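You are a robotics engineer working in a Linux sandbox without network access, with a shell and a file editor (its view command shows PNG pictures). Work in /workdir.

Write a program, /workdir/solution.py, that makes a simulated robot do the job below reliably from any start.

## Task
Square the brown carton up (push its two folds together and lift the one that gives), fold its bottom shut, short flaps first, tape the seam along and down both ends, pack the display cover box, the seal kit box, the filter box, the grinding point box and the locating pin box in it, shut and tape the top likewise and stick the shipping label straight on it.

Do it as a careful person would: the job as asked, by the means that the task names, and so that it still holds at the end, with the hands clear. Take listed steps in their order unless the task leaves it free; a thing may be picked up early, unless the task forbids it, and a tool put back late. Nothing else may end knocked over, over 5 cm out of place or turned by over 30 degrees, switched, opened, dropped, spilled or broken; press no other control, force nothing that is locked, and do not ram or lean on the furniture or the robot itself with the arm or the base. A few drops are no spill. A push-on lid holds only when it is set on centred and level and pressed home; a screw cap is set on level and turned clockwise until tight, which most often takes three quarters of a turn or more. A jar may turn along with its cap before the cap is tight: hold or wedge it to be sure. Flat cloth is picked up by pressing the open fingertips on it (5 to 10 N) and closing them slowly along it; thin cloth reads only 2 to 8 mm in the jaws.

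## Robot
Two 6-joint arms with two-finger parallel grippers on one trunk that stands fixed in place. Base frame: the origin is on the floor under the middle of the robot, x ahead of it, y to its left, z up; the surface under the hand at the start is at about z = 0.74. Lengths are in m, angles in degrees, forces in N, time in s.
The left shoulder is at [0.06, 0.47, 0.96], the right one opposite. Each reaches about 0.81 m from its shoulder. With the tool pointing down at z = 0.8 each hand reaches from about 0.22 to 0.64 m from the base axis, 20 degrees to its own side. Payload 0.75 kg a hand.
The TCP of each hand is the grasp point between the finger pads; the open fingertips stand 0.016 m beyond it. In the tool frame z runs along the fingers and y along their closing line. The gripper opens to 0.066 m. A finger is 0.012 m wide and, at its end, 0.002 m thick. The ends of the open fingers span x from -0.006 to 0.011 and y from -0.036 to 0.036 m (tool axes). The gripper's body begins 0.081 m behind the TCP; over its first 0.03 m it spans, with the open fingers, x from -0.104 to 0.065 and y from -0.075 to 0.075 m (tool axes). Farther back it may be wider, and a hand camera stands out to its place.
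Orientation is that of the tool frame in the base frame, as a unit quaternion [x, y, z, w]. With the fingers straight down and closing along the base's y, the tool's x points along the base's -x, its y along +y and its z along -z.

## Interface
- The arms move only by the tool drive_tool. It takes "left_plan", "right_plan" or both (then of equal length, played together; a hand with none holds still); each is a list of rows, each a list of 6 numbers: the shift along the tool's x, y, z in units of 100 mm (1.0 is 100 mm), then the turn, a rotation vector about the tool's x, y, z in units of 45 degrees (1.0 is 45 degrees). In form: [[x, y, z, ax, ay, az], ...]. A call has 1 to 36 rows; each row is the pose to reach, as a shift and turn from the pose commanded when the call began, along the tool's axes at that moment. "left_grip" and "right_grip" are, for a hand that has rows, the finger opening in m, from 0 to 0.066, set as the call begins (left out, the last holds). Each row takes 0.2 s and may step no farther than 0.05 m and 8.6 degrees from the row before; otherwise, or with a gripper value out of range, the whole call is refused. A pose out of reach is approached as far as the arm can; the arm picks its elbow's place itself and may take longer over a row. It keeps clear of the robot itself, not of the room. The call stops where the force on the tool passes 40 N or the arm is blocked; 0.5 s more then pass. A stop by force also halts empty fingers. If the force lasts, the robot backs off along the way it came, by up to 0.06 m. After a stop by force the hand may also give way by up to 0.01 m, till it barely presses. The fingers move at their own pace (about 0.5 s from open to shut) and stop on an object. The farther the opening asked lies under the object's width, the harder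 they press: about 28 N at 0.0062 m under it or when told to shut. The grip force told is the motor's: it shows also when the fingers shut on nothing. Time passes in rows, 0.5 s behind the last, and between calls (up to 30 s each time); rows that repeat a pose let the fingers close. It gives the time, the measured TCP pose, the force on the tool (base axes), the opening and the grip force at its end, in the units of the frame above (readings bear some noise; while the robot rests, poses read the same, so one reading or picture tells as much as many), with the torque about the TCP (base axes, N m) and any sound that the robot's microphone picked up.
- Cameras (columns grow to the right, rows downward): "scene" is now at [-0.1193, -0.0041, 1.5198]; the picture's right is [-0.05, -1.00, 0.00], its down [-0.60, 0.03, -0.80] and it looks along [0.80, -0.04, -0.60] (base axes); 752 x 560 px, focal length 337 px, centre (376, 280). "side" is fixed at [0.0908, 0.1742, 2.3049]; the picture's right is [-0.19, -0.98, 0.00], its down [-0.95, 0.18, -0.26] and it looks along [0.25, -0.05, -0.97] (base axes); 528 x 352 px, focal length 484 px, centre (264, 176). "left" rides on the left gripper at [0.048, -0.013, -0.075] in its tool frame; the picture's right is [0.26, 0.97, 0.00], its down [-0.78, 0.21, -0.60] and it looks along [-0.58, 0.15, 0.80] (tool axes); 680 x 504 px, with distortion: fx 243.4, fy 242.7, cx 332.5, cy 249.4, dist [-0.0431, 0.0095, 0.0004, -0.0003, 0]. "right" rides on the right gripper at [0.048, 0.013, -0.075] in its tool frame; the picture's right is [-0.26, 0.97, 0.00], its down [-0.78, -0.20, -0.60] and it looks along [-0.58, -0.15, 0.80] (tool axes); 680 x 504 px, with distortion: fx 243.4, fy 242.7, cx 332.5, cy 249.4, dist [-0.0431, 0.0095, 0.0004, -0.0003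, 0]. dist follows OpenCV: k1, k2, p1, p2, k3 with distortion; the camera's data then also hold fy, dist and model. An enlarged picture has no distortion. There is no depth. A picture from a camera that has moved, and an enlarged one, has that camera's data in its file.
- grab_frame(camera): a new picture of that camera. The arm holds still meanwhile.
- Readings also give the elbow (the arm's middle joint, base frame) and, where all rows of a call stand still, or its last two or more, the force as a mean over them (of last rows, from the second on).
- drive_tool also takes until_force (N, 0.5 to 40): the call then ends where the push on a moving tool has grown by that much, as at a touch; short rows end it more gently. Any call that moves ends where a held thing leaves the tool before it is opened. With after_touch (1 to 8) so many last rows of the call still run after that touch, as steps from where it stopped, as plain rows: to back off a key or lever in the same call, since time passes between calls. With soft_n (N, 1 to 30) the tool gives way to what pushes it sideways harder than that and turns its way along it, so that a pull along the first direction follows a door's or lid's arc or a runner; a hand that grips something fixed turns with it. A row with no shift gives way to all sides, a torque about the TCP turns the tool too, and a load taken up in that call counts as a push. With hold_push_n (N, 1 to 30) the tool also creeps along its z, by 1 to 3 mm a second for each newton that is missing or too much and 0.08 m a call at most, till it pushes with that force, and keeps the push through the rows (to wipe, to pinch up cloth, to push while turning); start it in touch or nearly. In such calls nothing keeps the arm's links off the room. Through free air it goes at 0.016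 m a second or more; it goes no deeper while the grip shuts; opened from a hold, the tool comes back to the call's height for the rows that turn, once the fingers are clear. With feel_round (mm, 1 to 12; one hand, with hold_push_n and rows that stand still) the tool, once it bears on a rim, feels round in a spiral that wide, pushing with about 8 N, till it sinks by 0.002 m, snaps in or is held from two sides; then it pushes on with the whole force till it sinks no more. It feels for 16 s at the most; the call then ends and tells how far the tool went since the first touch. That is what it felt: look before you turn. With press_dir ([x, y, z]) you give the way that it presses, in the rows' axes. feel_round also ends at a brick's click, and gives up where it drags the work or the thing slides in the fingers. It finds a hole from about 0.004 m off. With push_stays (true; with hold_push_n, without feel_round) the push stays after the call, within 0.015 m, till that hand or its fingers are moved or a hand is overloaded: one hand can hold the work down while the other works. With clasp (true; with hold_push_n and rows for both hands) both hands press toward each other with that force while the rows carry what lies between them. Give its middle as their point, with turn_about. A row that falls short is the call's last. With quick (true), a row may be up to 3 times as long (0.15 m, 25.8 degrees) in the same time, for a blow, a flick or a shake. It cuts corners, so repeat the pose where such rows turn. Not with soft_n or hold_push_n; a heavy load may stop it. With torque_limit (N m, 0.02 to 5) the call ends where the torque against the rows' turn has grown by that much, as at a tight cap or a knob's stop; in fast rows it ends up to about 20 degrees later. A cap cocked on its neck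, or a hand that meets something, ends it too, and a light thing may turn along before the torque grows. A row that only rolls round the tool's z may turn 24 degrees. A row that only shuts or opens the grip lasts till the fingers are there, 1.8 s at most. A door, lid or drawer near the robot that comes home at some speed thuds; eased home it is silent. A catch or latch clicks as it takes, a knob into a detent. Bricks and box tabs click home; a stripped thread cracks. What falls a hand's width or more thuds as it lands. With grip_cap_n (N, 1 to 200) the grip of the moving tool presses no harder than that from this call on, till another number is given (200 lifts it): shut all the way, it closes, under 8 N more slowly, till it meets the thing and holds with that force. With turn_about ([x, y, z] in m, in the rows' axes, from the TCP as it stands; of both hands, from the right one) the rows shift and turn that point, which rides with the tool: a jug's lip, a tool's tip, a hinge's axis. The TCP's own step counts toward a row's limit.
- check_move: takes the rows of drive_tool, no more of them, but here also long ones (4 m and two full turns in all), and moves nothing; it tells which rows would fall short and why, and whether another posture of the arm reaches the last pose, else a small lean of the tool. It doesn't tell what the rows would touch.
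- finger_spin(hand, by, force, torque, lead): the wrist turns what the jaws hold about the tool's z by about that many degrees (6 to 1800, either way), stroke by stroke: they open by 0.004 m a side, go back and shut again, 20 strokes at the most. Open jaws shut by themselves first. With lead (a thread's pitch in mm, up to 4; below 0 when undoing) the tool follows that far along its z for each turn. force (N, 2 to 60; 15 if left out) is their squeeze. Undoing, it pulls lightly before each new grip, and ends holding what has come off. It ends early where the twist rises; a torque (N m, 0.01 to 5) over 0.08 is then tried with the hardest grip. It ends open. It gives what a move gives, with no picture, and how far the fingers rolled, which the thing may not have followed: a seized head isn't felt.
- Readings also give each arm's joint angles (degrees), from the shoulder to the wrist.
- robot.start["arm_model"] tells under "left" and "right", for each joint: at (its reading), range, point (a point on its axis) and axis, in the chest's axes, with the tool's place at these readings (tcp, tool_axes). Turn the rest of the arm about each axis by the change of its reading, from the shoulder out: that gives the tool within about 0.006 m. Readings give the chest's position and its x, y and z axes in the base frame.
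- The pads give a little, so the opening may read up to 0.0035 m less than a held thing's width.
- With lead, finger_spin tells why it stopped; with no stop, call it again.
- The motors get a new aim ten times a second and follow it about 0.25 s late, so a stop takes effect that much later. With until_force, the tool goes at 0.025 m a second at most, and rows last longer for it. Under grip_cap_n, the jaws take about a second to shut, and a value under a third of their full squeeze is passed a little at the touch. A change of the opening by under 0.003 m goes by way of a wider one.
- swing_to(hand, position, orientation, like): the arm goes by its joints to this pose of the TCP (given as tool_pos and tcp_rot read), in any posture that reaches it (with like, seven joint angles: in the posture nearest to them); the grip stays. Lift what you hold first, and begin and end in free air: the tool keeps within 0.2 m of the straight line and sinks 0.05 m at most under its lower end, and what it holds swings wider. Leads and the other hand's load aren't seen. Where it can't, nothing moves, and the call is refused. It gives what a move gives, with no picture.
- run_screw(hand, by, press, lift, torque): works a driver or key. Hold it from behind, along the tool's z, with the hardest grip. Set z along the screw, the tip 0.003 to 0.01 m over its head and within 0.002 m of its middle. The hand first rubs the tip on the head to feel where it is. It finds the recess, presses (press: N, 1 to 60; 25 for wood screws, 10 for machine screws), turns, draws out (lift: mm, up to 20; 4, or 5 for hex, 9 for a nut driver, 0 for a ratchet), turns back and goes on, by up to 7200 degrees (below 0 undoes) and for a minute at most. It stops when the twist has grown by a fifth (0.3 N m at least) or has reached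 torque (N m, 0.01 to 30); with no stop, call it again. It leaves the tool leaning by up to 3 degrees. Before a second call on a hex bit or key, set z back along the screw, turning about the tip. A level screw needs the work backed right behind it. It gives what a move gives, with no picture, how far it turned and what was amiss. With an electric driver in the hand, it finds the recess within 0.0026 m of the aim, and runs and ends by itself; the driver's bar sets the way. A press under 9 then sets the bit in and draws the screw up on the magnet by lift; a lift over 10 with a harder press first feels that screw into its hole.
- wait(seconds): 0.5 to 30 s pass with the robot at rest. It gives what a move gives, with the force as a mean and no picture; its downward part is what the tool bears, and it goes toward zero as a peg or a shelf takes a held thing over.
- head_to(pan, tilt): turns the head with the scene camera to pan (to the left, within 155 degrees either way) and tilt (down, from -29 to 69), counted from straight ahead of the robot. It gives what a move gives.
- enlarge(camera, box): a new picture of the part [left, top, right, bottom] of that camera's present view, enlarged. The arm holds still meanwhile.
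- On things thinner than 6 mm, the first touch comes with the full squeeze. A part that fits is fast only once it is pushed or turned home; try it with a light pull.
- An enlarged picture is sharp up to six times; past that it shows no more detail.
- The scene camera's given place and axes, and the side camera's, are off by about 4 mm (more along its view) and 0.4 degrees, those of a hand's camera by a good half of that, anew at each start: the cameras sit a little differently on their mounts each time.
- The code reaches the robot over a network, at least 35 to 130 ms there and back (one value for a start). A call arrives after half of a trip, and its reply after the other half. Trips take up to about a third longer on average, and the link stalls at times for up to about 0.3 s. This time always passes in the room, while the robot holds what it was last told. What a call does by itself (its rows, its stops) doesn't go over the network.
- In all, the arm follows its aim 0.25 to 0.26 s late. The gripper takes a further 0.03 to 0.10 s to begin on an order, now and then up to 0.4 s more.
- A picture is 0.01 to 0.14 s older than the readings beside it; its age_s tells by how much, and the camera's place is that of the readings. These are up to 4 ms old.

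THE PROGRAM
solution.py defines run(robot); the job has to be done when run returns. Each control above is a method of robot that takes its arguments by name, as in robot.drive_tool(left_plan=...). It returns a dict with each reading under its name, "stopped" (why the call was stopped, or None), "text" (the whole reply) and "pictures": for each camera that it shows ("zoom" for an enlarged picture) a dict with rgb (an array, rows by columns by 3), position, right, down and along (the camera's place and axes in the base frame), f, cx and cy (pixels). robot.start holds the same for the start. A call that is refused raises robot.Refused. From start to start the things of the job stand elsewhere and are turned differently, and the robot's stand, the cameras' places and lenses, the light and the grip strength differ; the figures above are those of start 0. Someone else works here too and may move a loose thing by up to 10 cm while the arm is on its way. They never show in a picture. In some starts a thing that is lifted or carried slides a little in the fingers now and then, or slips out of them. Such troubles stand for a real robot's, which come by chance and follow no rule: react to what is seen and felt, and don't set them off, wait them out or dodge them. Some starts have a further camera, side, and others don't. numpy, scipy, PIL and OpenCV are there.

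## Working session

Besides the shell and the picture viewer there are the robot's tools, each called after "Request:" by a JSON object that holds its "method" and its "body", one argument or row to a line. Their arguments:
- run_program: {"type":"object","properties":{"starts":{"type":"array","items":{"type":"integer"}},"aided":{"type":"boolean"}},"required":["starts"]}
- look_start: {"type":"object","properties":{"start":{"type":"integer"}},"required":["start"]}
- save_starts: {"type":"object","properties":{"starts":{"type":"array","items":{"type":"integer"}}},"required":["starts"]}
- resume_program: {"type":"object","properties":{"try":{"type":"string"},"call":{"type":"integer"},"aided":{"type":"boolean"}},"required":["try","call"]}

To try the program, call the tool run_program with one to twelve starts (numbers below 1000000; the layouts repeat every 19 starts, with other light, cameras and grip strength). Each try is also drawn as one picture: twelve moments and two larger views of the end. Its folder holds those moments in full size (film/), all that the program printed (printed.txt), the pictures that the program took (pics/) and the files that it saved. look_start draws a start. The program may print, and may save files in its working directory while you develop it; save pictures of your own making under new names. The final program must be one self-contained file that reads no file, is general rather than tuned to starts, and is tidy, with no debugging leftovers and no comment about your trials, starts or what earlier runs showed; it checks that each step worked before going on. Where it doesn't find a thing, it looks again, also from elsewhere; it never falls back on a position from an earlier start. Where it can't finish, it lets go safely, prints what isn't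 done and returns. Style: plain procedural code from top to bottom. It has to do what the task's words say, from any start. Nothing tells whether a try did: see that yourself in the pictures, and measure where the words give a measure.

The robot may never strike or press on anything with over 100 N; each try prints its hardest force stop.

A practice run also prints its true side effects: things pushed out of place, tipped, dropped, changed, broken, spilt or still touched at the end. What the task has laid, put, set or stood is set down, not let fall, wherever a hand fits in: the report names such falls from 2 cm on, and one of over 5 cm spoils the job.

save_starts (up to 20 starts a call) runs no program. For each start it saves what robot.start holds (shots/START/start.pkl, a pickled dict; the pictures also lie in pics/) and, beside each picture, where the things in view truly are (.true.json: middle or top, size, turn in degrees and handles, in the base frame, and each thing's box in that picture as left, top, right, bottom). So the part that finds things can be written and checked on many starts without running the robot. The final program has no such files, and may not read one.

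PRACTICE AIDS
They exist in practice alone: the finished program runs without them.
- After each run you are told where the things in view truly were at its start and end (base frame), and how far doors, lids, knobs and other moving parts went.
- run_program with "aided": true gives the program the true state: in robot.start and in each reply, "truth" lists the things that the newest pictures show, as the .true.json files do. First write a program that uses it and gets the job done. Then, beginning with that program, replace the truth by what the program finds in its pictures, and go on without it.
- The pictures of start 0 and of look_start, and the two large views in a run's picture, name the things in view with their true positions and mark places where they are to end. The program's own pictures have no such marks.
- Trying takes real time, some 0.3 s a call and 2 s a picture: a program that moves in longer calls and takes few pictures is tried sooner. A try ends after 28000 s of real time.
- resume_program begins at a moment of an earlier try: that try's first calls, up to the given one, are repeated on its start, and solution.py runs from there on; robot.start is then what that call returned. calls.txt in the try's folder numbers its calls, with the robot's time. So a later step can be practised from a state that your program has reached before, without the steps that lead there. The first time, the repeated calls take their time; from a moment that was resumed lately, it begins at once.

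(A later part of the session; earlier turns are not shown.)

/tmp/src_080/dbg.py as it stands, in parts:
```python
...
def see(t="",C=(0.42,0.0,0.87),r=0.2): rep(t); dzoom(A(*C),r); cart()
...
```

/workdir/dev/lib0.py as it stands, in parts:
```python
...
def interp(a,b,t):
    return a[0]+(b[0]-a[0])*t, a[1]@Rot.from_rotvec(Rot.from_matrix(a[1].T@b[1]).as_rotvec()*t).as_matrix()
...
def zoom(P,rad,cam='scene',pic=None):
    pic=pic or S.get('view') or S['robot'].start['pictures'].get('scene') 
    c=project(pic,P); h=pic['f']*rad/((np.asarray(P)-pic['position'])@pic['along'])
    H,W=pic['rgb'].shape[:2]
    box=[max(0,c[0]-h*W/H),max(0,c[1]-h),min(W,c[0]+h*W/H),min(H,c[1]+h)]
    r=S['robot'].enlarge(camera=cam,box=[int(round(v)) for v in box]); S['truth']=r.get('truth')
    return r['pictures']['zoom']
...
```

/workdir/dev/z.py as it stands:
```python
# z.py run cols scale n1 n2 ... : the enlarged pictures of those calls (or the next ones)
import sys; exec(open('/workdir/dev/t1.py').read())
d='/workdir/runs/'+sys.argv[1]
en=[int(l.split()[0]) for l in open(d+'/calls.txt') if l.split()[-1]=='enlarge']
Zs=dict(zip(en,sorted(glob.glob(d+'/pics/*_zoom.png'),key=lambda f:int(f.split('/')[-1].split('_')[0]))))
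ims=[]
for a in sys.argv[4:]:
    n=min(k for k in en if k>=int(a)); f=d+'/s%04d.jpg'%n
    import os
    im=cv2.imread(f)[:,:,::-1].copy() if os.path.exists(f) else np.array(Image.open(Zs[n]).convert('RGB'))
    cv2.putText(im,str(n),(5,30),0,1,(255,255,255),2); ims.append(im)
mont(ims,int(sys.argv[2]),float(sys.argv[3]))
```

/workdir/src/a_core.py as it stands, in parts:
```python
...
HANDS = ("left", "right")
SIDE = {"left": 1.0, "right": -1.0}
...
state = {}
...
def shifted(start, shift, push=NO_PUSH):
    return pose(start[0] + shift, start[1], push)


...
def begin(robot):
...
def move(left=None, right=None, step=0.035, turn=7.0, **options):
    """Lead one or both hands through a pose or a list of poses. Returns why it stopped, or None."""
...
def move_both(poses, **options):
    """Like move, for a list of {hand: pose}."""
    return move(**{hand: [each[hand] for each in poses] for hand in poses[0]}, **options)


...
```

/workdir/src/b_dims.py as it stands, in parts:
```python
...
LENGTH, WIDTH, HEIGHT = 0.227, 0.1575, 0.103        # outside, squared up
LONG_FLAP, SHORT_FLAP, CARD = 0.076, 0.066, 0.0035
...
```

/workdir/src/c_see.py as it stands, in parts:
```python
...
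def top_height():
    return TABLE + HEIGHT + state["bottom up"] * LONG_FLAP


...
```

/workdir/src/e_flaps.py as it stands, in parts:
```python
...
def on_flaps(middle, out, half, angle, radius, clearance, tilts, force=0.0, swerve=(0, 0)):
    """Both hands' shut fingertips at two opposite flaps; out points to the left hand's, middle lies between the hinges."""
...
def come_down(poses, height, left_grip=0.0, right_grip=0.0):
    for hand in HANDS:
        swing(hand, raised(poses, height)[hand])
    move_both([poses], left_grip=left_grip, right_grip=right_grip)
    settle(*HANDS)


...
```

```bash
cd /workdir; for r in 083_start9 083_start10 083_start14 083_start15 083_start16 083_start25 083_start7 082_start11 082_start9 080_start25 080_start19 080_start20; do echo "== $r"; grep -nE "^MARK (squar|stood|short)|^ +[A-Z].*bw=|^ *C=|bw=" runs/$r/log.txt | head -14 | cut -c1-230 | sed -n '4,14p'; done 2>&1 | head -120
```

```text
== 083_start9
40: C=([0.38, -0.02, 0.742], -89.0, 0) bbf=0.0 bw=87.9 lbf=-0.0 ltf=-0.0 lw=92.1 rbf=-0.0 rtf=-0.0 rw=92.1
41:MARK squaring up 96 t 112.9
42: C=([0.38, -0.02, 0.742], -89.0, 0) bbf=0.0 bw=87.9 lbf=-0.0 ltf=-0.0 lw=92.1 rbf=-0.0 rtf=-0.0 rw=92.1
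45: C=([0.381, -0.017, 0.742], -89.0, 0) bw=91.7 lbf=-0.0 ltf=-0.0 lw=88.3 rbf=-0.0 rtf=-0.0 rw=88.3
48: C=([0.307, 0.0, 0.918], -89.0, 90) bbf=0.0 bw=92.3 lbf=-0.0 ltf=-0.0 lw=87.7 rbf=-0.0 rtf=-0.0 rw=87.7
50: C=([0.306, 0.0, 0.866], -89.0, 90) Fbf=0.1 bbf=0.0 lbf=-0.0 ltf=-0.0 lw=88.6 rbf=-0.0 rtf=-0.0 rw=88.6
51:MARK stood 108 t 133.7
54: C=([0.302, -0.001, 0.866], -89.0, 90) Fbf=0.1 bw=90.5 lbf=148.1 ltf=-0.0 lw=89.5 rbf=147.7 rtf=-0.0 rw=89.5
56:MARK short 123 t 169.2
61: C=([0.373, -0.064, 0.866], -27.0, 90) Fbf=1.5 Ftf=-1.1 bbf=0.0 btf=1.6 bw=92.6 lbf=90.0 rbf=89.7 rw=87.4
66: C=([0.389, -0.049, 0.855], -36.0, 70) Fbf=16.7 Ftf=8.8 bbf=2.4 btf=1.3 bw=92.2 lbf=89.9 rbf=89.7 rw=87.8
== 083_start10
58: C=([0.376, -0.023, 0.742], -93.0, 0) btf=0.0 bw=87.8 lbf=0.0 ltf=0.0 lw=92.2 rbf=-0.0 rtf=-0.0 rw=92.2
59:MARK squaring up 116 t 132.9
60: C=([0.376, -0.023, 0.742], -93.0, 0) btf=0.0 bw=87.8 lbf=0.0 ltf=0.0 lw=92.2 rbf=-0.0 rtf=-0.0 rw=92.2
63: C=([0.377, -0.021, 0.742], -93.0, 0) bbf=0.0 bw=91.5 lbf=0.0 ltf=0.0 lw=88.6 rbf=-0.0 rtf=-0.0 rw=88.6
66: C=([0.305, -0.001, 0.921], -89.0, 92) bbf=0.0 bw=91.4 lbf=0.0 ltf=0.0 lw=88.6 rbf=-0.0 rtf=-0.0 rw=88.6
68: C=([0.302, 0.0, 0.866], -90.0, 90) Fbf=0.1 bbf=0.0 lbf=0.0 ltf=0.0 lw=89.1 rbf=-0.0 rtf=-0.0 rw=89.1
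69:MARK stood 128 t 153.4
72: C=([0.299, -0.001, 0.866], -91.0, 90) bbf=0.0 bw=90.0 lbf=147.9 ltf=0.0 lw=90.0 rbf=149.3 rtf=-0.0 rw=90.0
74:MARK short 143 t 188.6
79: C=([0.372, -0.063, 0.866], -28.0, 91) Fbf=1.5 Ftf=-0.6 bbf=0.0 btf=14.2 bw=92.6 lbf=89.9 rbf=90.5 rw=87.4
84: C=([0.388, -0.05, 0.856], -36.0, 72) Fbf=13.0 Ftf=9.3 bbf=2.2 btf=2.1 bw=92.1 lbf=89.8 rbf=90.5 rw=87.9
== 083_start14
40: C=([0.374, -0.017, 0.742], -89.0, 0) bbf=0.0 bw=87.8 lbf=-0.0 ltf=-0.0 lw=92.2 rbf=-0.0 rtf=-0.0 rw=92.2
41:MARK squaring up 95 t 104.9
42: C=([0.374, -0.017, 0.742], -89.0, 0) bbf=0.0 bw=87.8 lbf=-0.0 ltf=-0.0 lw=92.2 rbf=-0.0 rtf=-0.0 rw=92.2
45: C=([0.375, -0.017, 0.742], -89.0, 0) bbf=0.0 bw=91.2 lbf=-0.0 ltf=-0.0 lw=88.8 rbf=-0.0 rtf=-0.0 rw=88.8
48: C=([0.308, 0.004, 0.916], -87.0, 90) Fbf=0.0 bw=93.1 lbf=-0.0 ltf=-0.0 lw=86.9 rbf=-0.0 rtf=-0.0 rw=86.9
50: C=([0.308, 0.004, 0.866], -86.0, 90) Fbf=0.0 bbf=0.0 lbf=-0.0 ltf=-0.0 lw=86.7 rbf=-0.0 rtf=-0.0 rw=86.7
51:MARK stood 107 t 124.6
54: C=([0.303, 0.003, 0.866], -87.0, 90) bbf=0.2 bw=91.3 lbf=148.1 ltf=-0.0 lw=88.7 rbf=148.2 rtf=-0.0 rw=88.7
56:MARK short 122 t 159.2
61: C=([0.378, -0.058, 0.866], -27.0, 90) Fbf=1.5 Ftf=-0.3 bbf=0.2 btf=11.5 bw=92.6 lbf=90.0 rbf=90.0 rw=87.4
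66: C=([0.395, -0.049, 0.857], -34.0, 72) Fbf=10.9 Ftf=9.1 bbf=2.3 btf=0.5 bw=92.4 lbf=89.9 rbf=90.0 rw=87.6
== 083_start15
40: C=([0.373, -0.019, 0.742], -90.0, 0) btf=0.0 bw=88.1 lbf=-0.0 ltf=-0.0 lw=91.9 rbf=-0.0 rtf=-0.0 rw=91.9
41:MARK squaring up 97 t 116.1
42: C=([0.373, -0.019, 0.742], -90.0, 0) btf=0.0 bw=88.1 lbf=-0.0 ltf=-0.0 lw=91.9 rbf=-0.0 rtf=-0.0 rw=91.9
45: C=([0.373, -0.019, 0.742], -90.0, 0) bbf=0.0 bw=90.2 lbf=-0.0 ltf=-0.0 lw=89.8 rbf=-0.0 rtf=-0.0 rw=89.8
48: C=([0.301, 0.001, 0.914], -90.0, 90) bbf=0.0 bw=89.7 lbf=-0.0 ltf=-0.0 lw=90.3 rbf=-0.0 rtf=-0.0 rw=90.3
50: C=([0.301, 0.0, 0.866], -90.0, 90) Fbf=0.1 bbf=0.0 lbf=-0.0 ltf=-0.0 lw=90.4 rbf=-0.0 rtf=-0.0 rw=90.4
51:MARK stood 109 t 137.2
54: C=([0.298, 0.001, 0.866], -90.0, 90) bbf=0.0 bw=90.4 lbf=147.8 ltf=-0.0 lw=89.6 rbf=148.6 rtf=-0.0 rw=89.6
56:MARK short 124 t 173.3
61: C=([0.366, -0.062, 0.866], -25.0, 90) Fbf=1.5 Ftf=-2.4 bbf=0.0 btf=4.3 bw=92.6 lbf=89.9 rbf=90.2 rw=87.4
66: C=([0.385, -0.056, 0.856], -31.0, 72) Fbf=10.6 Ftf=9.6 bbf=2.0 btf=0.8 bw=91.5 lbf=89.7 rbf=90.1 rw=88.5
== 083_start16
41: C=([0.38, -0.024, 0.742], -91.0, 0) btf=0.0 bw=87.8 lbf=-0.0 ltf=-0.0 lw=92.2 rbf=-0.0 rtf=-0.0 rw=92.2
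42:MARK squaring up 95 t 103.4
43: C=([0.38, -0.024, 0.742], -91.0, 0) btf=0.0 bw=87.8 lbf=-0.0 ltf=-0.0 lw=92.2 rbf=-0.0 rtf=-0.0 rw=92.2
46: C=([0.382, -0.024, 0.742], -90.0, 0) bbf=0.0 bw=90.4 lbf=-0.0 ltf=-0.0 lw=89.7 rbf=-0.0 rtf=-0.0 rw=89.6
49: C=([0.309, -0.003, 0.917], -90.0, 90) bbf=0.0 bw=90.5 lbf=-0.0 ltf=-0.0 lw=89.5 rbf=-0.0 rtf=-0.0 rw=89.5
51: C=([0.309, -0.003, 0.866], -90.0, 90) Fbf=0.0 bbf=0.0 lbf=-0.0 ltf=-0.0 lw=88.9 rbf=-0.0 rtf=-0.0 rw=88.9
52:MARK stood 106 t 122.6
55: C=([0.305, -0.003, 0.866], -89.0, 90) bbf=0.0 bw=91.1 lbf=148.5 ltf=-0.0 lw=88.9 rbf=148.5 rtf=-0.0 rw=88.9
57:MARK short 120 t 156.3
62: C=([0.378, -0.066, 0.866], -27.0, 90) Fbf=0.2 Ftf=0.2 bbf=0.0 btf=7.9 bw=92.6 lbf=90.2 rbf=90.1 rw=87.4
67: C=([0.392, -0.057, 0.856], -33.0, 72) Fbf=13.6 Ftf=9.9 bbf=2.2 btf=1.3 bw=92.6 lbf=90.1 rbf=90.1 rw=87.4
== 083_start25
41: C=([0.374, -0.021, 0.742], -90.0, 0) bbf=0.0 bw=87.8 lbf=-0.0 ltf=-0.0 lw=92.2 rbf=-0.0 rtf=-0.0 rw=92.2
42:MARK squaring up 99 t 114.3
43: C=([0.374, -0.021, 0.742], -90.0, 0) bbf=0.0 bw=87.8 lbf=-0.0 ltf=-0.0 lw=92.2 rbf=-0.0 rtf=-0.0 rw=92.2
46: C=([0.375, -0.021, 0.742], -90.0, 0) bbf=0.0 bw=90.2 lbf=-0.0 ltf=-0.0 lw=89.8 rbf=-0.0 rtf=-0.0 rw=89.8
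49: C=([0.304, 0.0, 0.917], -91.0, 91) bbf=0.0 bw=90.0 lbf=-0.0 ltf=-0.0 lw=90.0 rbf=-0.0 rtf=-0.0 rw=90.0
51: C=([0.303, 0.0, 0.866], -91.0, 90) Fbf=0.1 bbf=0.0 lbf=-0.0 ltf=-0.0 lw=90.7 rbf=-0.0 rtf=-0.0 rw=90.7
52:MARK stood 111 t 135.3
55: C=([0.298, 0.0, 0.866], -91.0, 90) bbf=0.0 bw=89.3 lbf=147.2 ltf=-0.0 lw=90.7 rbf=147.9 rtf=-0.0 rw=90.7
57:MARK short 126 t 170.8
62: C=([0.375, -0.061, 0.866], -28.0, 90) Fbf=1.5 Ftf=-2.6 bbf=0.0 btf=2.0 bw=92.6 lbf=89.5 rbf=89.8 rw=87.4
67: C=([0.389, -0.051, 0.858], -36.0, 74) Fbf=11.3 Ftf=9.3 bbf=2.1 btf=1.0 bw=92.3 lbf=89.5 rbf=89.7 rw=87.7
== 083_start7
40: C=([0.373, -0.023, 0.742], -89.0, 0) btf=0.0 bw=87.8 lbf=-0.0 ltf=-0.0 lw=92.2 rbf=-0.0 rtf=-0.0 rw=92.2
41:MARK squaring up 97 t 109.2
42: C=([0.373, -0.023, 0.742], -89.0, 0) btf=0.0 bw=87.8 lbf=-0.0 ltf=-0.0 lw=92.2 rbf=-0.0 rtf=-0.0 rw=92.2
45: C=([0.375, -0.024, 0.742], -88.0, 0) bw=90.0 lbf=-0.0 ltf=-0.0 lw=90.0 rbf=-0.0 rtf=-0.0 rw=90.0
48: C=([0.305, 0.001, 0.917], -89.0, 90) bbf=0.0 bw=90.8 lbf=-0.0 ltf=-0.0 lw=89.2 rbf=-0.0 rtf=-0.0 rw=89.2
50: C=([0.306, 0.002, 0.866], -89.0, 90) Fbf=0.0 bbf=0.0 lbf=-0.0 ltf=-0.0 lw=89.0 rbf=-0.0 rtf=-0.0 rw=89.0
51:MARK stood 108 t 128.7
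54: C=([0.3, 0.001, 0.866], -89.0, 90) bbf=0.0 bw=90.8 lbf=148.2 ltf=-0.0 lw=89.2 rbf=147.8 rtf=-0.0 rw=89.2
56:MARK short 122 t 163.1
61: C=([0.366, -0.079, 0.866], -21.0, 90) Fbf=87.0 bbf=0.0 btf=0.1 bw=92.6 lbf=90.1 lw=87.4 rbf=89.7 rw=87.4
64: C=([0.366, -0.08, 0.866], -21.0, 90) Fbf=90.2 Ftf=3.1 bbf=90.3 btf=0.3 bw=92.6 lbf=90.0 lw=87.4 rbf=90.0
== 082_start11
123: C=([0.387, -0.018, 0.742], -89.0, 0) bbf=0.3 bw=87.8 lbf=0.1 ltf=0.0 lw=92.2 rbf=-0.0 rtf=0.0 rw=92.2
124:MARK squaring up 190 t 240.6
125: C=([0.387, -0.018, 0.742], -89.0, 0) bbf=0.3 bw=87.8 lbf=0.1 ltf=0.0 lw=92.2 rbf=-0.0 rtf=0.0 rw=92.2
128: C=([0.388, -0.006, 0.743], -88.0, 0) bw=98.8 lbf=0.1 ltf=0.0 lw=81.2 rbf=-0.0 rtf=0.0 rw=81.2
131: C=([0.309, 0.002, 0.916], -88.0, 90) bbf=0.3 bw=92.2 lbf=0.1 ltf=0.0 lw=87.8 rbf=-0.0 rtf=0.0 rw=87.8
133: C=([0.31, 0.002, 0.866], -88.0, 90) Fbf=0.1 bbf=0.3 lbf=0.1 ltf=0.0 lw=88.1 rbf=-0.0 rtf=0.0 rw=88.1
134:MARK stood 202 t 261.0
137: C=([0.305, 0.003, 0.866], -88.0, 90) bbf=0.3 bw=91.2 lbf=148.4 ltf=0.0 lw=88.8 rbf=148.0 rtf=0.0 rw=88.8
139:MARK short 217 t 296.0
144: C=([0.358, -0.093, 0.866], -24.0, 90) Fbf=90.1 Ftf=1.5 bbf=90.3 btf=1.7 bw=91.2 lbf=90.2 lw=88.8 rbf=90.0
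147: C=([0.355, -0.098, 0.866], -24.0, 90) Fbf=90.7 bbf=90.0 btf=-2.6 bw=90.5 lbf=95.6 ltf=0.0 lw=89.5 rbf=94.8
== 082_start9
40: C=([0.376, -0.019, 0.742], -88.0, 0) bbf=0.0 bw=87.8 lbf=-0.0 ltf=-0.0 lw=92.2 rbf=-0.0 rtf=-0.0 rw=92.2
41:MARK squaring up 95 t 112.3
42: C=([0.376, -0.019, 0.742], -88.0, 0) bbf=0.0 bw=87.8 lbf=-0.0 ltf=-0.0 lw=92.2 rbf=-0.0 rtf=-0.0 rw=92.2
45: C=([0.377, -0.019, 0.742], -88.0, 0) bw=89.9 lbf=-0.0 ltf=-0.0 lw=90.1 rbf=-0.0 rtf=-0.0 rw=90.1
48: C=([0.305, 0.0, 0.919], -89.0, 90) bbf=0.0 bw=90.8 lbf=-0.0 ltf=-0.0 lw=89.3 rbf=-0.0 rtf=-0.0 rw=89.3
50: C=([0.305, 0.0, 0.866], -90.0, 90) Fbf=0.1 bbf=0.0 lbf=-0.0 ltf=-0.0 lw=89.7 rbf=-0.0 rtf=-0.0 rw=89.7
51:MARK stood 106 t 132.1
54: C=([0.302, 0.0, 0.866], -90.0, 90) bbf=0.0 bw=90.5 lbf=148.2 ltf=-0.0 lw=89.5 rbf=148.4 rtf=-0.0 rw=89.5
56:MARK short 120 t 166.8
61: C=([0.377, -0.054, 0.866], -24.0, 90) Fbf=1.3 Ftf=-3.4 bbf=88.0 bw=91.7 lbf=90.1 lw=88.3 rbf=90.0 rw=88.3
68: C=([0.377, -0.057, 0.866], -21.0, 90) Fbf=1.5 Ftf=-0.2 bbf=87.9 bw=92.2 lbf=89.8 lw=87.8 rbf=89.7 rw=87.8
== 080_start25
39: C=([0.372, -0.02, 0.742], -91.0, 0) bbf=0.0 bw=88.0 lbf=-0.0 ltf=-0.0 lw=92.0 rbf=-0.0 rtf=-0.0 rw=92.0
40:MARK squaring up 88 t 109.4
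41: C=([0.372, -0.02, 0.742], -91.0, 0) bbf=0.0 bw=88.0 lbf=-0.0 ltf=-0.0 lw=92.0 rbf=-0.0 rtf=-0.0 rw=92.0
44: C=([0.373, -0.017, 0.742], -91.0, 0) bbf=0.0 bw=92.6 lbf=-0.0 ltf=-0.0 lw=87.4 rbf=-0.0 rtf=-0.0 rw=87.4
47: C=([0.305, 0.0, 0.919], -90.0, 91) bbf=0.0 bw=91.2 lbf=-0.0 ltf=-0.0 lw=88.8 rbf=-0.0 rtf=-0.0 rw=88.8
49: C=([0.305, 0.0, 0.866], -90.0, 90) Fbf=0.1 bbf=0.0 lbf=-0.0 ltf=-0.0 lw=89.0 rbf=-0.0 rtf=-0.0 rw=89.0
50:MARK stood 99 t 129.3
53: C=([0.301, -0.001, 0.866], -90.0, 90) bbf=0.0 bw=90.5 lbf=147.1 ltf=-0.0 lw=89.5 rbf=148.0 rtf=-0.0 rw=89.5
55:MARK short 112 t 163.3
60: C=([0.376, -0.059, 0.866], -28.0, 90) Fbf=1.5 Ftf=-2.1 bbf=90.3 bw=92.5 lbf=90.0 lw=87.5 rbf=90.0 rw=87.5
62: C=([0.376, -0.059, 0.866], -28.0, 90) Fbf=1.5 Ftf=-2.1 bbf=90.3 bw=92.5 lbf=90.0 lw=87.5 rbf=90.0 rw=87.5
```

```bash
cd /workdir; cat mk.sh; sed -n '120,142p' runs/083_start9/calls.txt | cut -c1-150; sed -n '56,70p' runs/083_start9/log.txt | cut -c1-220
```

```text
# mk.sh [run call]...
cd /workdir
: > /tmp/res.txt
while [ -n "$1" ]; do grep -m1 "^RESUME=($2," /workdir/runs/$1/states.txt | sed 's/^RESUME=\(.*\)$/RESUMES.append(\1)/' >> /tmp/res.txt; shift; shift; done
wc -l < /tmp/res.txt
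cat src/[a-z]_*.py src/dbg.py /tmp/res.txt dev/e.py > solution.py; python3 -m py_compile solution.py 2>&1 | cut -c1-200
120 165.3 s drive_tool
121 167.2 s swing_to
122 169.2 s swing_to
123 169.3 s enlarge
124 172.7 s swing_to
125 174.0 s drive_tool
126 175.0 s drive_tool
127 178.8 s drive_tool
128 179.6 s drive_tool
129 181.6 s drive_tool
130 183.0 s drive_tool
131 183.1 s enlarge
132 185.4 s swing_to
133 187.1 s swing_to
134 188.3 s drive_tool
135 189.1 s drive_tool
136 190.1 s drive_tool
137 193.1 s drive_tool
138 193.2 s enlarge
139 197.3 s drive_tool
140 197.4 s enlarge
141 198.8 s drive_tool
142 200.6 s swing_to
MARK short 123 t 169.2
yawed r tip [ 0.348 -0.101  0.952] err [ 1. -2. -1.] rot [-0.3 -0.1  0.3] F [-8. -6. -3.] w 0.0023 q [45. 27. 71. 14. 88. 69.]
match [  0.3868  -0.0337 -24.1124  -2.0172  86.7709  86.9508   2.7232  -2.1168] 0.225
right l tip [0.457 0.07  0.905] err [35. 30. -6.] rot [ 1.3 -0.9  4.1] F [-2. 14.  1.] w 0.0 q [31. 35. 77. 48. 60. -2.]
right r tip [ 0.374 -0.072  0.917] err [ -1. -13.  -6.] rot [-1.2  1.   0.2] F [-10. -16.  14.] w 0.0 q [35. 24. 93. 51. 58. -6.]
 C=([0.373, -0.064, 0.866], -27.0, 90) Fbf=1.5 Ftf=-1.1 bbf=0.0 btf=1.6 bw=92.6 lbf=90.0 rbf=89.7 rw=87.4
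STOP 139 drive_tool stopped in row 18 (left hand): the arm was blocked; the commanded pose is now the measured one
  SHORT 139 ['stopped in row 18 (left hand): the arm was blocked; the commanded pose is now the measured one']
90 l tip [0.47  0.052 0.959] err [0. 0. 0.] rot [0. 0. 0.] F [0. 3. 0.] w 0.0 q [32. 32. 71. 46. 61.  7.]
90 r tip [ 0.373 -0.079  0.897] err [ -2. -20. -26.] rot [-3.6  1.7  0.6] F [-2. -3.  0.] w 0.0 q [35. 26. 94. 49. 58. -6.]
 C=([0.389, -0.049, 0.855], -36.0, 70) Fbf=16.7 Ftf=8.8 bbf=2.4 btf=1.3 bw=92.2 lbf=89.9 rbf=89.7 rw=87.8
match [  0.3691  -0.0587 -32.2943  -9.0932  78.6036  84.7742  -7.4316 -34.9652] 0.051
match [  0.4641   0.0612 -32.7134  -3.1209  84.8787  85.2486  37.5052   6.8547] 0.195
yawed r tip [ 0.356 -0.104  0.954] err [ 1. -0.  0.] rot [ 0.1 -0.3 -0.2] F [8. 8. 2.] w 0.0 q [44. 27. 70. 14. 88. 68.]
right l tip [0.437 0.053 0.902] err [16. 13. -9.] rot [ 1.  -0.9  2. ] F [-1.  2. 19.] w 0.0 q [33. 34. 78. 49. 59. -3.]
```

```bash
cd /workdir; cat > dev/e.py <<'E'
def run(robot):
    begin(robot)
    centre, along = state["carton"]; top = top_height()
    across = np.cross(Z, along)
    middle = centre + (top - CARD / 2) * Z
    def at(angle, radius, force):
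        return on_flaps(middle, across, WIDTH / 2, angle, radius, 0.0055, 45, force, (10, 40))
    come_down({"left": at(-45, 0.05, 0)["left"], "right": at(-30, 0.076, 0)["right"]}, 0.09)
    for f in (0, 2, 3, 4, 5, 6.5, 8, 10):
        move(left=at(0, 0.03, f)["left"], right=at(0, 0.064, f)["right"], step=0.015); see('f%g' % f)
E
./mk.sh 083_start9 131
```

```text
1
```

Request:
{"method": "resume_program", "body": {
  "try": "083_start9",
  "call": 131,
  "aided": true
}}

```text
start 9: the program ran to its end; ended at 197 s after 20 calls; force stops 0; side effects: pk carton back bottom is still touched; pk carton front bottom is still touched; picture: runs/084_start9/film.png
truly, at the start (base frame, m): brown carton middle [0.365, 0.125, 0.742], turned -90.0 degrees; display cover box middle [0.272, 0.505, 0.752], turned -140.0 degrees; brown carton inside top [0.32, 0.125, 0.818], turned -90.0 degrees; seal kit box middle [0.482, 0.479, 0.752], turned 111.0 degrees; filter box middle [0.377, 0.296, 0.758], turned -62.0 degrees; grinding point box middle [0.383, 0.47, 0.751], turned 166.0 degrees; locating pin box middle [0.348, -0.465, 0.754], turned 28.0 degrees; shipping label middle [0.5, 0.37, 0.815], turned -90.0 degrees; brown carton back bottom flap middle [0.276, -0.025, 0.751], turned to 0.0 degrees (shut 90.0, open 0.0); brown carton back wall middle [0.365, -0.025, 0.751], turned to 178.0 degrees (shut 90.0, open 0.0); brown carton front bottom flap middle [0.276, 0.125, 0.742], turned to 0.0 degrees (shut 90.0, open 0.0); label feeder middle [0.526, 0.37, 0.777], turned -90.0 degrees; brown carton left bottom flap middle [0.28, 0.16, 0.748], turned to 0.0 degrees (shut 90.0, open 0.0); brown carton back top flap middle [0.454, -0.025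, 0.751], turned to 0.0 degrees (shut 90.0, open 0.0); brown carton left wall middle [0.365, 0.16, 0.748], turned to 2.0 degrees (shut 90.0, open 0.0); brown carton front top flap middle [0.454, 0.125, 0.742], turned to 0.0 degrees (shut 90.0, open 0.0)
truly, at the end (base frame, m): brown carton middle [0.35, -0.113, 0.867], turned -20.0 degrees; display cover box middle [0.272, 0.505, 0.752], turned -140.0 degrees; brown carton inside top [0.377, -0.041, 0.912], turned -20.0 degrees; seal kit box middle [0.482, 0.479, 0.752], turned 111.0 degrees; filter box middle [0.377, 0.296, 0.758], turned -62.0 degrees; grinding point box middle [0.383, 0.47, 0.751], turned 166.0 degrees; locating pin box middle [0.348, -0.465, 0.754], turned 28.0 degrees; shipping label middle [0.5, 0.37, 0.815], turned -90.0 degrees; brown carton back bottom flap middle [0.408, 0.025, 0.956], turned to 4.9 degrees (shut 90.0, open 0.0); brown carton front bottom flap middle [0.353, -0.106, 0.955], turned to 12.5 degrees (shut 90.0, open 0.0); brown carton back wall middle [0.409, 0.029, 0.867], turned to 92.6 degrees (shut 90.0, open 0.0); brown carton right bottom flap middle [0.45, -0.066, 0.914], turned to 89.8 degrees (shut 90.0, open 0.0); brown carton left bottom flap middle [0.31, -0.018, 0.914], turned to 90.0 degrees (shut 90.0, open 0.0); brown carton right wall middle [0.485, -0.081, 0.867], turned to 87.4 degrees (shut 90.0, open 0.0); brown carton left wall middle [0.275, -0.003, 0.867], turned to 87.4 degrees (shut 90.0, open 0.0); brown carton back top flap middle [0.409, 0.029, 0.778], turned to 0.1 degrees (shut 90.0, open 0.0)
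truly, parts that move: brown carton back bottom flap turns from 90 (shut) to 0 (open) degrees: 0 at the start, 0 to 4.9 on the way, 4.9 at the end; brown carton back wall turns from 90 (shut) to 0 (open) degrees: 178 at the start, 45 to 178 on the way, 92.6 at the end; brown carton front bottom flap turns from 90 (shut) to 0 (open) degrees: 0 at the start, -0.4 to 12.5 on the way, 12.5 at the end; brown carton left bottom flap turns from 90 (shut) to 0 (open) degrees: 0 at the start, 0 to 148.4 on the way, 90 at the end; brown carton back top flap turns from 90 (shut) to 0 (open) degrees: 0 at the start, -0.6 to 2.1 on the way, 0.1 at the end; brown carton left wall turns from 90 (shut) to 0 (open) degrees: 2 at the start, 2 to 135 on the way, 87.4 at the end; brown carton front top flap turns from 90 (shut) to 0 (open) degrees: 0 at the start, 0 to 4.1 on the way, 1.1 at the end; brown carton left top flap turns from 90 (shut) to 0 (open) degrees: 0 at the start, 0 to 0 on the way, -0 at the end
```

```bash
cd /workdir; cut -c1-200 runs/084_start9/log.txt; ls runs/084_start9/pics; python3 dev/z.py 084_start9 3 0.6 $(ls runs/084_start9/pics | grep zoom.png | sed -n '2p;5p;8p' | cut -d_ -f1 | sed 's/^0*//')
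```

```text
f0 l tip [0.425 0.042 0.946] err [ 4.  1. -2.] rot [0.2 0.3 0.3] F [-6.  6. -1.] w 0.0 q [35. 32. 75. 47. 65.  2.]
f0 r tip [ 0.35 -0.11  0.98] err [-2. -2. -2.] rot [-0.3  0.  -0.2] F [-4. -5. -0.] w 0.0 q [ 33.  11. 100.  49.  63.  -4.]
 C=([0.351, -0.103, 0.866], -24.0, 90) Fbf=-0.4 bbf=0.0 btf=0.1 bw=92.6 lbf=90.0 lw=87.4 rbf=89.8 rw=87.4
f2 l tip [0.422 0.038 0.946] err [ 1. -3. -1.] rot [0.1 0.3 0.2] F [-6.  4. -1.] w 0.0 q [35. 32. 75. 47. 64.  3.]
f2 r tip [ 0.351 -0.109  0.98 ] err [-2. -1. -1.] rot [-0.1  0.1 -0.3] F [-5. -4. -1.] w 0.0 q [ 33.  12. 100.  49.  63.  -4.]
 C=([0.351, -0.103, 0.866], -24.0, 90) Fbf=0.9 bbf=0.1 btf=0.1 bw=92.6 lbf=90.0 lw=87.4 rbf=89.8 rw=87.4
f3 l tip [0.422 0.038 0.946] err [ 1. -3. -1.] rot [0.1 0.3 0.2] F [-1.  3.  0.] w 0.0 q [35. 32. 74. 47. 64.  3.]
f3 r tip [ 0.35  -0.108  0.98 ] err [-2.  0. -1.] rot [-0.  -0.  -0.3] F [-5. -5. -1.] w 0.0 q [ 33.  12. 100.  49.  63.  -4.]
 C=([0.351, -0.103, 0.866], -24.0, 90) Fbf=1.6 bbf=0.2 btf=0.1 bw=92.6 lbf=90.0 lw=87.4 rbf=89.8 rw=87.4
f4 l tip [0.421 0.037 0.946] err [-0. -4. -1.] rot [0.1 0.3 0.1] F [-1.  3. -0.] w 0.0 q [35. 32. 74. 47. 64.  3.]
f4 r tip [ 0.35  -0.107  0.981] err [-2.  1. -1.] rot [ 0.1  0.1 -0.3] F [-6. -4. -1.] w 0.0 q [ 33.  12. 100.  49.  63.  -3.]
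 C=([0.351, -0.104, 0.866], -24.0, 90) Fbf=3.0 bbf=1.0 btf=0.1 bw=92.6 lbf=90.0 lw=87.4 rbf=89.8 rw=87.4
f5 l tip [0.42  0.035 0.946] err [-1. -7. -1.] rot [ 0.1  0.1 -0.1] F [-3.  5. -1.] w 0.0 q [36. 32. 74. 47. 64.  3.]
f5 r tip [ 0.351 -0.107  0.981] err [-2.  2. -0.] rot [ 0.2  0.  -0.4] F [-7. -7. -1.] w 0.0 q [ 33.  12. 100.  49.  63.  -4.]
 C=([0.351, -0.106, 0.866], -23.0, 90) Fbf=5.1 bbf=1.8 btf=0.1 bw=92.6 lbf=90.0 lw=87.4 rbf=89.8 rw=87.4
f6.5 l tip [0.417 0.033 0.946] err [-5. -8. -1.] rot [ 0.1  0.4 -0.5] F [-4.  7. -1.] w 0.0 q [36. 32. 74. 47. 64.  3.]
f6.5 r tip [ 0.352 -0.106  0.982] err [-1.  2.  0.] rot [ 0.2  0.  -0.4] F [-7. -7. -1.] w 0.0 q [33. 12. 99. 49. 63. -3.]
 C=([0.351, -0.108, 0.866], -22.0, 90) Fbf=7.4 bbf=2.8 btf=0.1 bw=92.6 lbf=90.0 lw=87.4 rbf=89.8 rw=87.4
f8 l tip [0.415 0.032 0.947] err [-6. -9. -1.] rot [-0.1  0.6 -0.5] F [ 3.  4. -0.] w 0.0 q [36. 32. 75. 48. 64.  3.]
f8 r tip [ 0.352 -0.106  0.983] err [-1.  3.  2.] rot [ 0.3  0.  -0.3] F [-7. -7. -1.] w 0.0 q [33. 12. 99. 49. 63. -3.]
 C=([0.351, -0.11, 0.866], -22.0, 90) Fbf=9.4 bbf=3.7 btf=0.1 bw=92.6 lbf=90.0 lw=87.4 rbf=89.8 rw=87.4
f10 l tip [0.411 0.029 0.947] err [-10. -13.  -0.] rot [-0.2  0.7 -1.2] F [-2.  7.  0.] w 0.0 q [36. 32. 74. 48. 64.  3.]
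f10 r tip [ 0.352 -0.105  0.984] err [-0.  3.  2.] rot [ 0.4  0.1 -0.4] F [-6. -7. -2.] w 0.0 q [33. 12. 99. 50. 63. -3.]
 C=([0.35, -0.113, 0.867], -20.0, 90) Fbf=12.5 bbf=4.9 btf=0.1 bw=92.6 lbf=90.0 lw=87.4 rbf=89.8 rw=87.4
157_zoom.json
157_zoom.png
163_zoom.json
163_zoom.png
165_zoom.json
165_zoom.png
167_zoom.json
167_zoom.png
170_zoom.json
170_zoom.png
172_zoom.json
172_zoom.png
174_zoom.json
174_zoom.png
176_zoom.json
176_zoom.png
178_zoom.json
178_zoom.pngTraceback (most recent call last):
  File "/workdir/dev/z.py", line 8, in <module>
    n=min(k for k in en if k>=int(a)); f=d+'/s%04d.jpg'%n
ValueError: min() iterable argument is empty
```

```bash
cd /workdir; cat > dev/e.py <<'E'
def run(robot):
    begin(robot)
    centre, along = state["carton"]; top = top_height()
    across = np.cross(Z, along)
    middle = centre + (top - CARD / 2) * Z
    def at(angle, radius, force):
        return on_flaps(middle, across, WIDTH / 2, angle, radius, 0.0055, 45, force, (10, 40))
    come_down(at(-30, 0.076, 0), 0.09)
    def h(d, f):
        p = at(0, 0.064, f)
        return {k: shifted(p[k], -SIDE[k] * d * across, p[k][2]) for k in HANDS}
    for d, f in ((0, 0), (0.004, 2), (0.008, 3), (0.012, 3), (0.016, 3), (0.02, 3), (0.025, 3), (0.03, 3)):
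        move_both([h(d, f)], step=0.015); see('d%g' % d, C=(0.38, -0.03, 0.93), r=0.13)
    move_both([h(-0.01, 0)], step=0.015); see('back', C=(0.38, -0.03, 0.93), r=0.13)
E
./mk.sh 083_start9 131
```

```text
1
```

Request:
{"method": "resume_program", "body": {
  "try": "083_start9",
  "call": 131,
  "aided": true
}}

```text
start 9: the program ran to its end; ended at 198 s after 22 calls; force stops 0; side effects: none; picture: runs/085_start9/film.png
truly, at the start (base frame, m): brown carton middle [0.365, 0.125, 0.742], turned -90.0 degrees; display cover box middle [0.272, 0.505, 0.752], turned -140.0 degrees; brown carton inside top [0.32, 0.125, 0.818], turned -90.0 degrees; seal kit box middle [0.482, 0.479, 0.752], turned 111.0 degrees; filter box middle [0.377, 0.296, 0.758], turned -62.0 degrees; grinding point box middle [0.383, 0.47, 0.751], turned 166.0 degrees; locating pin box middle [0.348, -0.465, 0.754], turned 28.0 degrees; shipping label middle [0.5, 0.37, 0.815], turned -90.0 degrees; brown carton back bottom flap middle [0.276, -0.025, 0.751], turned to 0.0 degrees (shut 90.0, open 0.0); brown carton back wall middle [0.365, -0.025, 0.751], turned to 178.0 degrees (shut 90.0, open 0.0); brown carton front bottom flap middle [0.276, 0.125, 0.742], turned to 0.0 degrees (shut 90.0, open 0.0); label feeder middle [0.526, 0.37, 0.777], turned -90.0 degrees; brown carton left bottom flap middle [0.28, 0.16, 0.748], turned to 0.0 degrees (shut 90.0, open 0.0); brown carton back top flap middle [0.454, -0.025, 0.751], turned to 0.0 degrees (shut 90.0, open 0.0); brown carton left wall middle [0.365, 0.16, 0.748], turned to 2.0 degrees (shut 90.0, open 0.0); brown carton front top flap middle [0.454, 0.125, 0.742], turned to 0.0 degrees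 (shut 90.0, open 0.0)
truly, at the end (base frame, m): brown carton middle [0.351, -0.099, 0.866], turned -25.0 degrees; display cover box middle [0.272, 0.505, 0.752], turned -140.0 degrees; brown carton inside top [0.383, -0.03, 0.911], turned -25.0 degrees; seal kit box middle [0.482, 0.479, 0.752], turned 111.0 degrees; filter box middle [0.377, 0.296, 0.758], turned -62.0 degrees; grinding point box middle [0.383, 0.47, 0.751], turned 166.0 degrees; locating pin box middle [0.348, -0.465, 0.754], turned 28.0 degrees; shipping label middle [0.5, 0.37, 0.815], turned -90.0 degrees; brown carton back bottom flap middle [0.42, 0.035, 0.955], turned to 4.1 degrees (shut 90.0, open 0.0); brown carton front bottom flap middle [0.352, -0.096, 0.955], turned to 5.4 degrees (shut 90.0, open 0.0); brown carton back wall middle [0.421, 0.037, 0.866], turned to 92.6 degrees (shut 90.0, open 0.0); brown carton right bottom flap middle [0.453, -0.061, 0.913], turned to 89.8 degrees (shut 90.0, open 0.0); brown carton left bottom flap middle [0.318, -0.002, 0.913], turned to 90.0 degrees (shut 90.0, open 0.0); brown carton right wall middle [0.487, -0.078, 0.866], turned to 87.4 degrees (shut 90.0, open 0.0); brown carton left wall middle [0.285, 0.016, 0.866], turned to 87.4 degrees (shut 90.0, open 0.0); brown carton front top flap middle [0.351, -0.099, 0.778], turned to 0.6 degrees (shut 90.0, open 0.0)
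truly, parts that move: brown carton back bottom flap turns from 90 (shut) to 0 (open) degrees: 0 at the start, 0 to 17 on the way, 4.1 at the end; brown carton back wall turns from 90 (shut) to 0 (open) degrees: 178 at the start, 92.6 to 178 on the way, 92.6 at the end; brown carton front bottom flap turns from 90 (shut) to 0 (open) degrees: 0 at the start, -0.4 to 18.6 on the way, 5.4 at the end; brown carton left bottom flap turns from 90 (shut) to 0 (open) degrees: 0 at the start, 0 to 90 on the way, 90 at the end; brown carton back top flap turns from 90 (shut) to 0 (open) degrees: 0 at the start, 0 to 0.1 on the way, 0.1 at the end; brown carton left wall turns from 90 (shut) to 0 (open) degrees: 2 at the start, 2 to 87.4 on the way, 87.4 at the end; brown carton front top flap turns from 90 (shut) to 0 (open) degrees: 0 at the start, 0 to 1.1 on the way, 0.6 at the end; brown carton right bottom flap turns from 90 (shut) to 0 (open) degrees: 89.8 at the start, 89.8 to 89.8 on the way, 89.8 at the end
```

```bash
cd /workdir; cut -c1-130 runs/085_start9/log.txt; cat dev/z.py; python3 - <<'E'
import cv2,glob,numpy as np
f=sorted(glob.glob('runs/085_start9/pics/*zoom.png'))[-9:]
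im=[cv2.imread(x) for x in (f[1],f[4],f[7],f[8])]
im=[cv2.resize(i,(640,480)) for i in im]
cv2.imwrite('/tmp/a.png',np.vstack([np.hstack(im[:2]),np.hstack(im[2:])]))
E
```

```text
d0 l tip [0.425 0.041 0.979] err [ 4.  0. -2.] rot [-0.2  0.2  0.4] F [-7.  6. -1.] w 0.0 q [35. 30. 71. 46. 68.  6.]
d0 r tip [ 0.349 -0.11   0.979] err [-3. -1. -2.] rot [-0.3  0.2  0.1] F [-4. -5. -0.] w 0.0 q [ 33.  12. 100.  49.  63.  -4.]
 C=([0.351, -0.103, 0.867], -24.0, 90) Fbf=-0.4 Ftf=1.1 bbf=0.0 bw=92.6 lbf=90.0 lw=87.4 rbf=89.8 rw=87.4
d0.004 l tip [0.423 0.037 0.98 ] err [ 3. -1. -1.] rot [-0.   0.2  0.4] F [-7.  6. -0.] w 0.0 q [35. 30. 71. 46. 68.  7.]
d0.004 r tip [ 0.352 -0.106  0.979] err [-2. -1. -3.] rot [-0.2  0.3 -0.1] F [-5. -5. -1.] w 0.0 q [33. 12. 99. 49. 63. -3.]
 C=([0.352, -0.102, 0.866], -23.0, 90) Fbf=2.3 Ftf=1.1 bbf=2.6 bw=92.6 lbf=90.0 lw=87.4 rbf=89.8 rw=87.4
d0.008 l tip [0.422 0.034 0.98 ] err [ 4. -0. -2.] rot [-0.2  0.1  0.3] F [-7.  9.  1.] w 0.0 q [36. 30. 71. 46. 67.  7.]
d0.008 r tip [ 0.353 -0.103  0.979] err [-2. -1. -2.] rot [-0.1  0.1 -0.1] F [-5. -6. -1.] w 0.0 q [33. 13. 98. 49. 63. -3.]
 C=([0.353, -0.101, 0.866], -24.0, 90) Fbf=5.4 Ftf=1.1 bbf=5.4 bw=92.6 lbf=90.0 lw=87.4 rbf=89.8 rw=87.4
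d0.012 l tip [0.422 0.033 0.98 ] err [ 5.  3. -2.] rot [-0.1  0.3  0.6] F [-6.  8. -1.] w 0.0 q [36. 30. 70. 46. 67.  8.]
d0.012 r tip [ 0.355 -0.1    0.978] err [-2. -2. -3.] rot [-0.1  0.1 -0.1] F [-8. -7. -0.] w 0.0 q [33. 13. 98. 49. 63. -3.]
 C=([0.353, -0.101, 0.866], -24.0, 90) Fbf=7.5 Ftf=0.8 bbf=7.0 bw=92.6 lbf=90.0 lw=87.4 rbf=89.8 rw=87.4
d0.016 l tip [0.422 0.03  0.979] err [ 7.  4. -2.] rot [-0.1  0.3  0.9] F [-6. 10. -1.] w 0.0 q [36. 31. 70. 46. 67.  8.]
d0.016 r tip [ 0.358 -0.097  0.978] err [-1. -3. -3.] rot [-0.2  0.2 -0.2] F [-8. -7. -1.] w 0.0 q [34. 14. 97. 49. 63. -2.]
 C=([0.354, -0.1, 0.866], -24.0, 90) Fbf=10.4 Ftf=0.7 bbf=10.0 bw=92.6 lbf=90.0 lw=87.4 rbf=89.8 rw=87.4
d0.02 l tip [0.424 0.029 0.979] err [11.  6. -2.] rot [-0.   0.2  1.3] F [-4. 10. -1.] w 0.0 q [36. 31. 70. 45. 67.  9.]
d0.02 r tip [ 0.361 -0.093  0.978] err [ 0. -3. -3.] rot [-0.2  0.2 -0.2] F [-9. -9. -0.] w 0.0 q [34. 15. 95. 49. 63. -2.]
 C=([0.354, -0.098, 0.866], -25.0, 90) Fbf=13.0 Ftf=0.6 bbf=11.6 bw=92.6 lbf=90.0 lw=87.4 rbf=89.8 rw=87.4
d0.025 l tip [0.424 0.027 0.979] err [13.  9. -3.] rot [ 0.1 -0.   1.5] F [-5. 12. -1.] w 0.0 q [36. 31. 70. 45. 66.  9.]
d0.025 r tip [ 0.364 -0.09   0.978] err [ 1. -4. -3.] rot [-0.3  0.1 -0.3] F [ -8. -10.  -1.] w 0.0 q [34. 16. 94. 48. 63. -1.]
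 C=([0.356, -0.098, 0.866], -25.0, 90) Fbf=15.6 Ftf=0.6 bbf=13.9 bw=92.6 lbf=90.0 lw=87.4 rbf=89.8 rw=87.4
d0.03 l tip [0.424 0.024 0.978] err [15. 10. -3.] rot [ 0.4 -0.1  1.6] F [-5. 13. -2.] w 0.0 q [37. 31. 69. 45. 66. 10.]
d0.03 r tip [ 0.366 -0.087  0.977] err [ 1. -6. -4.] rot [-0.3  0.2 -0.4] F [ -8. -11.  -2.] w 0.0 q [34. 16. 93. 48. 63. -1.]
 C=([0.356, -0.097, 0.866], -25.0, 90) Fbf=18.6 Ftf=0.6 bbf=17.0 bw=92.6 lbf=90.0 lw=87.4 rbf=89.8 rw=87.4
back l tip [0.431 0.049 0.981] err [ 5. -1. -0.] rot [-0.1  0.   0.2] F [ 9. -6. -0.] w 0.0 q [34. 30. 71. 46. 69.  6.]
back r tip [ 0.346 -0.119  0.981] err [-2. -2. -1.] rot [ 0.5 -0.   0.2] F [ 6.  4. -1.] w 0.0 q [ 32.  10. 102.  50.  63.  -6.]
 C=([0.351, -0.099, 0.866], -25.0, 90) Fbf=5.4 Ftf=0.6 bbf=4.1 bw=92.6 lbf=90.0 lw=87.4 rbf=89.8 rw=87.4
# z.py run cols scale n1 n2 ... : the enlarged pictures of those calls (or the next ones)
import sys; exec(open('/workdir/dev/t1.py').read())
d='/workdir/runs/'+sys.argv[1]
en=[int(l.split()[0]) for l in open(d+'/calls.txt') if l.split()[-1]=='enlarge']
Zs=dict(zip(en,sorted(glob.glob(d+'/pics/*_zoom.png'),key=lambda f:int(f.split('/')[-1].split('_')[0]))))
ims=[]
for a in sys.argv[4:]:
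    n=min(k for k in en if k>=int(a)); f=d+'/s%04d.jpg'%n
    import os
    im=cv2.imread(f)[:,:,::-1].copy() if os.path.exists(f) else np.array(Image.open(Zs[n]).convert('RGB'))
    cv2.putText(im,str(n),(5,30),0,1,(255,255,255),2); ims.append(im)
mont(ims,int(sys.argv[2]),float(sys.argv[3]))
```

View /tmp/a.png

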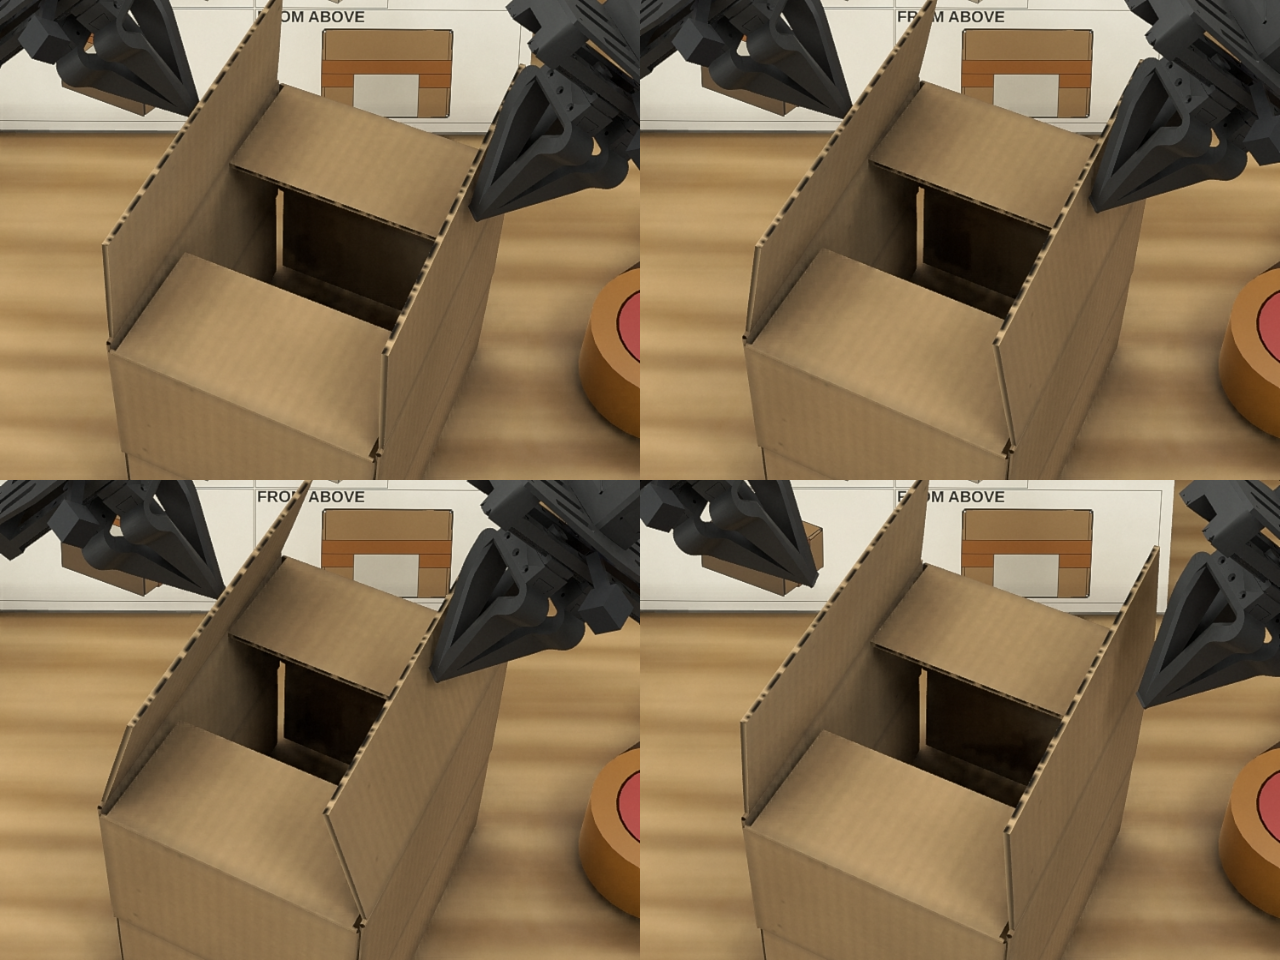

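```bash
cd /workdir; cat > dev/e.py <<'E'
def run(robot):
    begin(robot)
    centre, along = state["carton"]; top = top_height()
    across = np.cross(Z, along)
    middle = centre + (top - CARD / 2) * Z
    def at(angle, radius=None, force=5.5):
        radius = radius or np.interp(angle, (0, 45, 90), (0.064, 0.062, 0.052))
        return on_flaps(middle, across, WIDTH / 2, angle, radius, 0.0055, 45, force, (10, 40))
    come_down(at(-30, 0.076, 0), 0.09)
    move_both([at(0, force=0)], step=0.015)
    for a in (10, 20, 30, 40, 50, 60, 75, 90):
        move_both([at(a)], step=0.015); see('a%g' % a, C=(0.38, -0.03, 0.93), r=0.13)
E
./mk.sh 083_start9 131
```

```text
1
```

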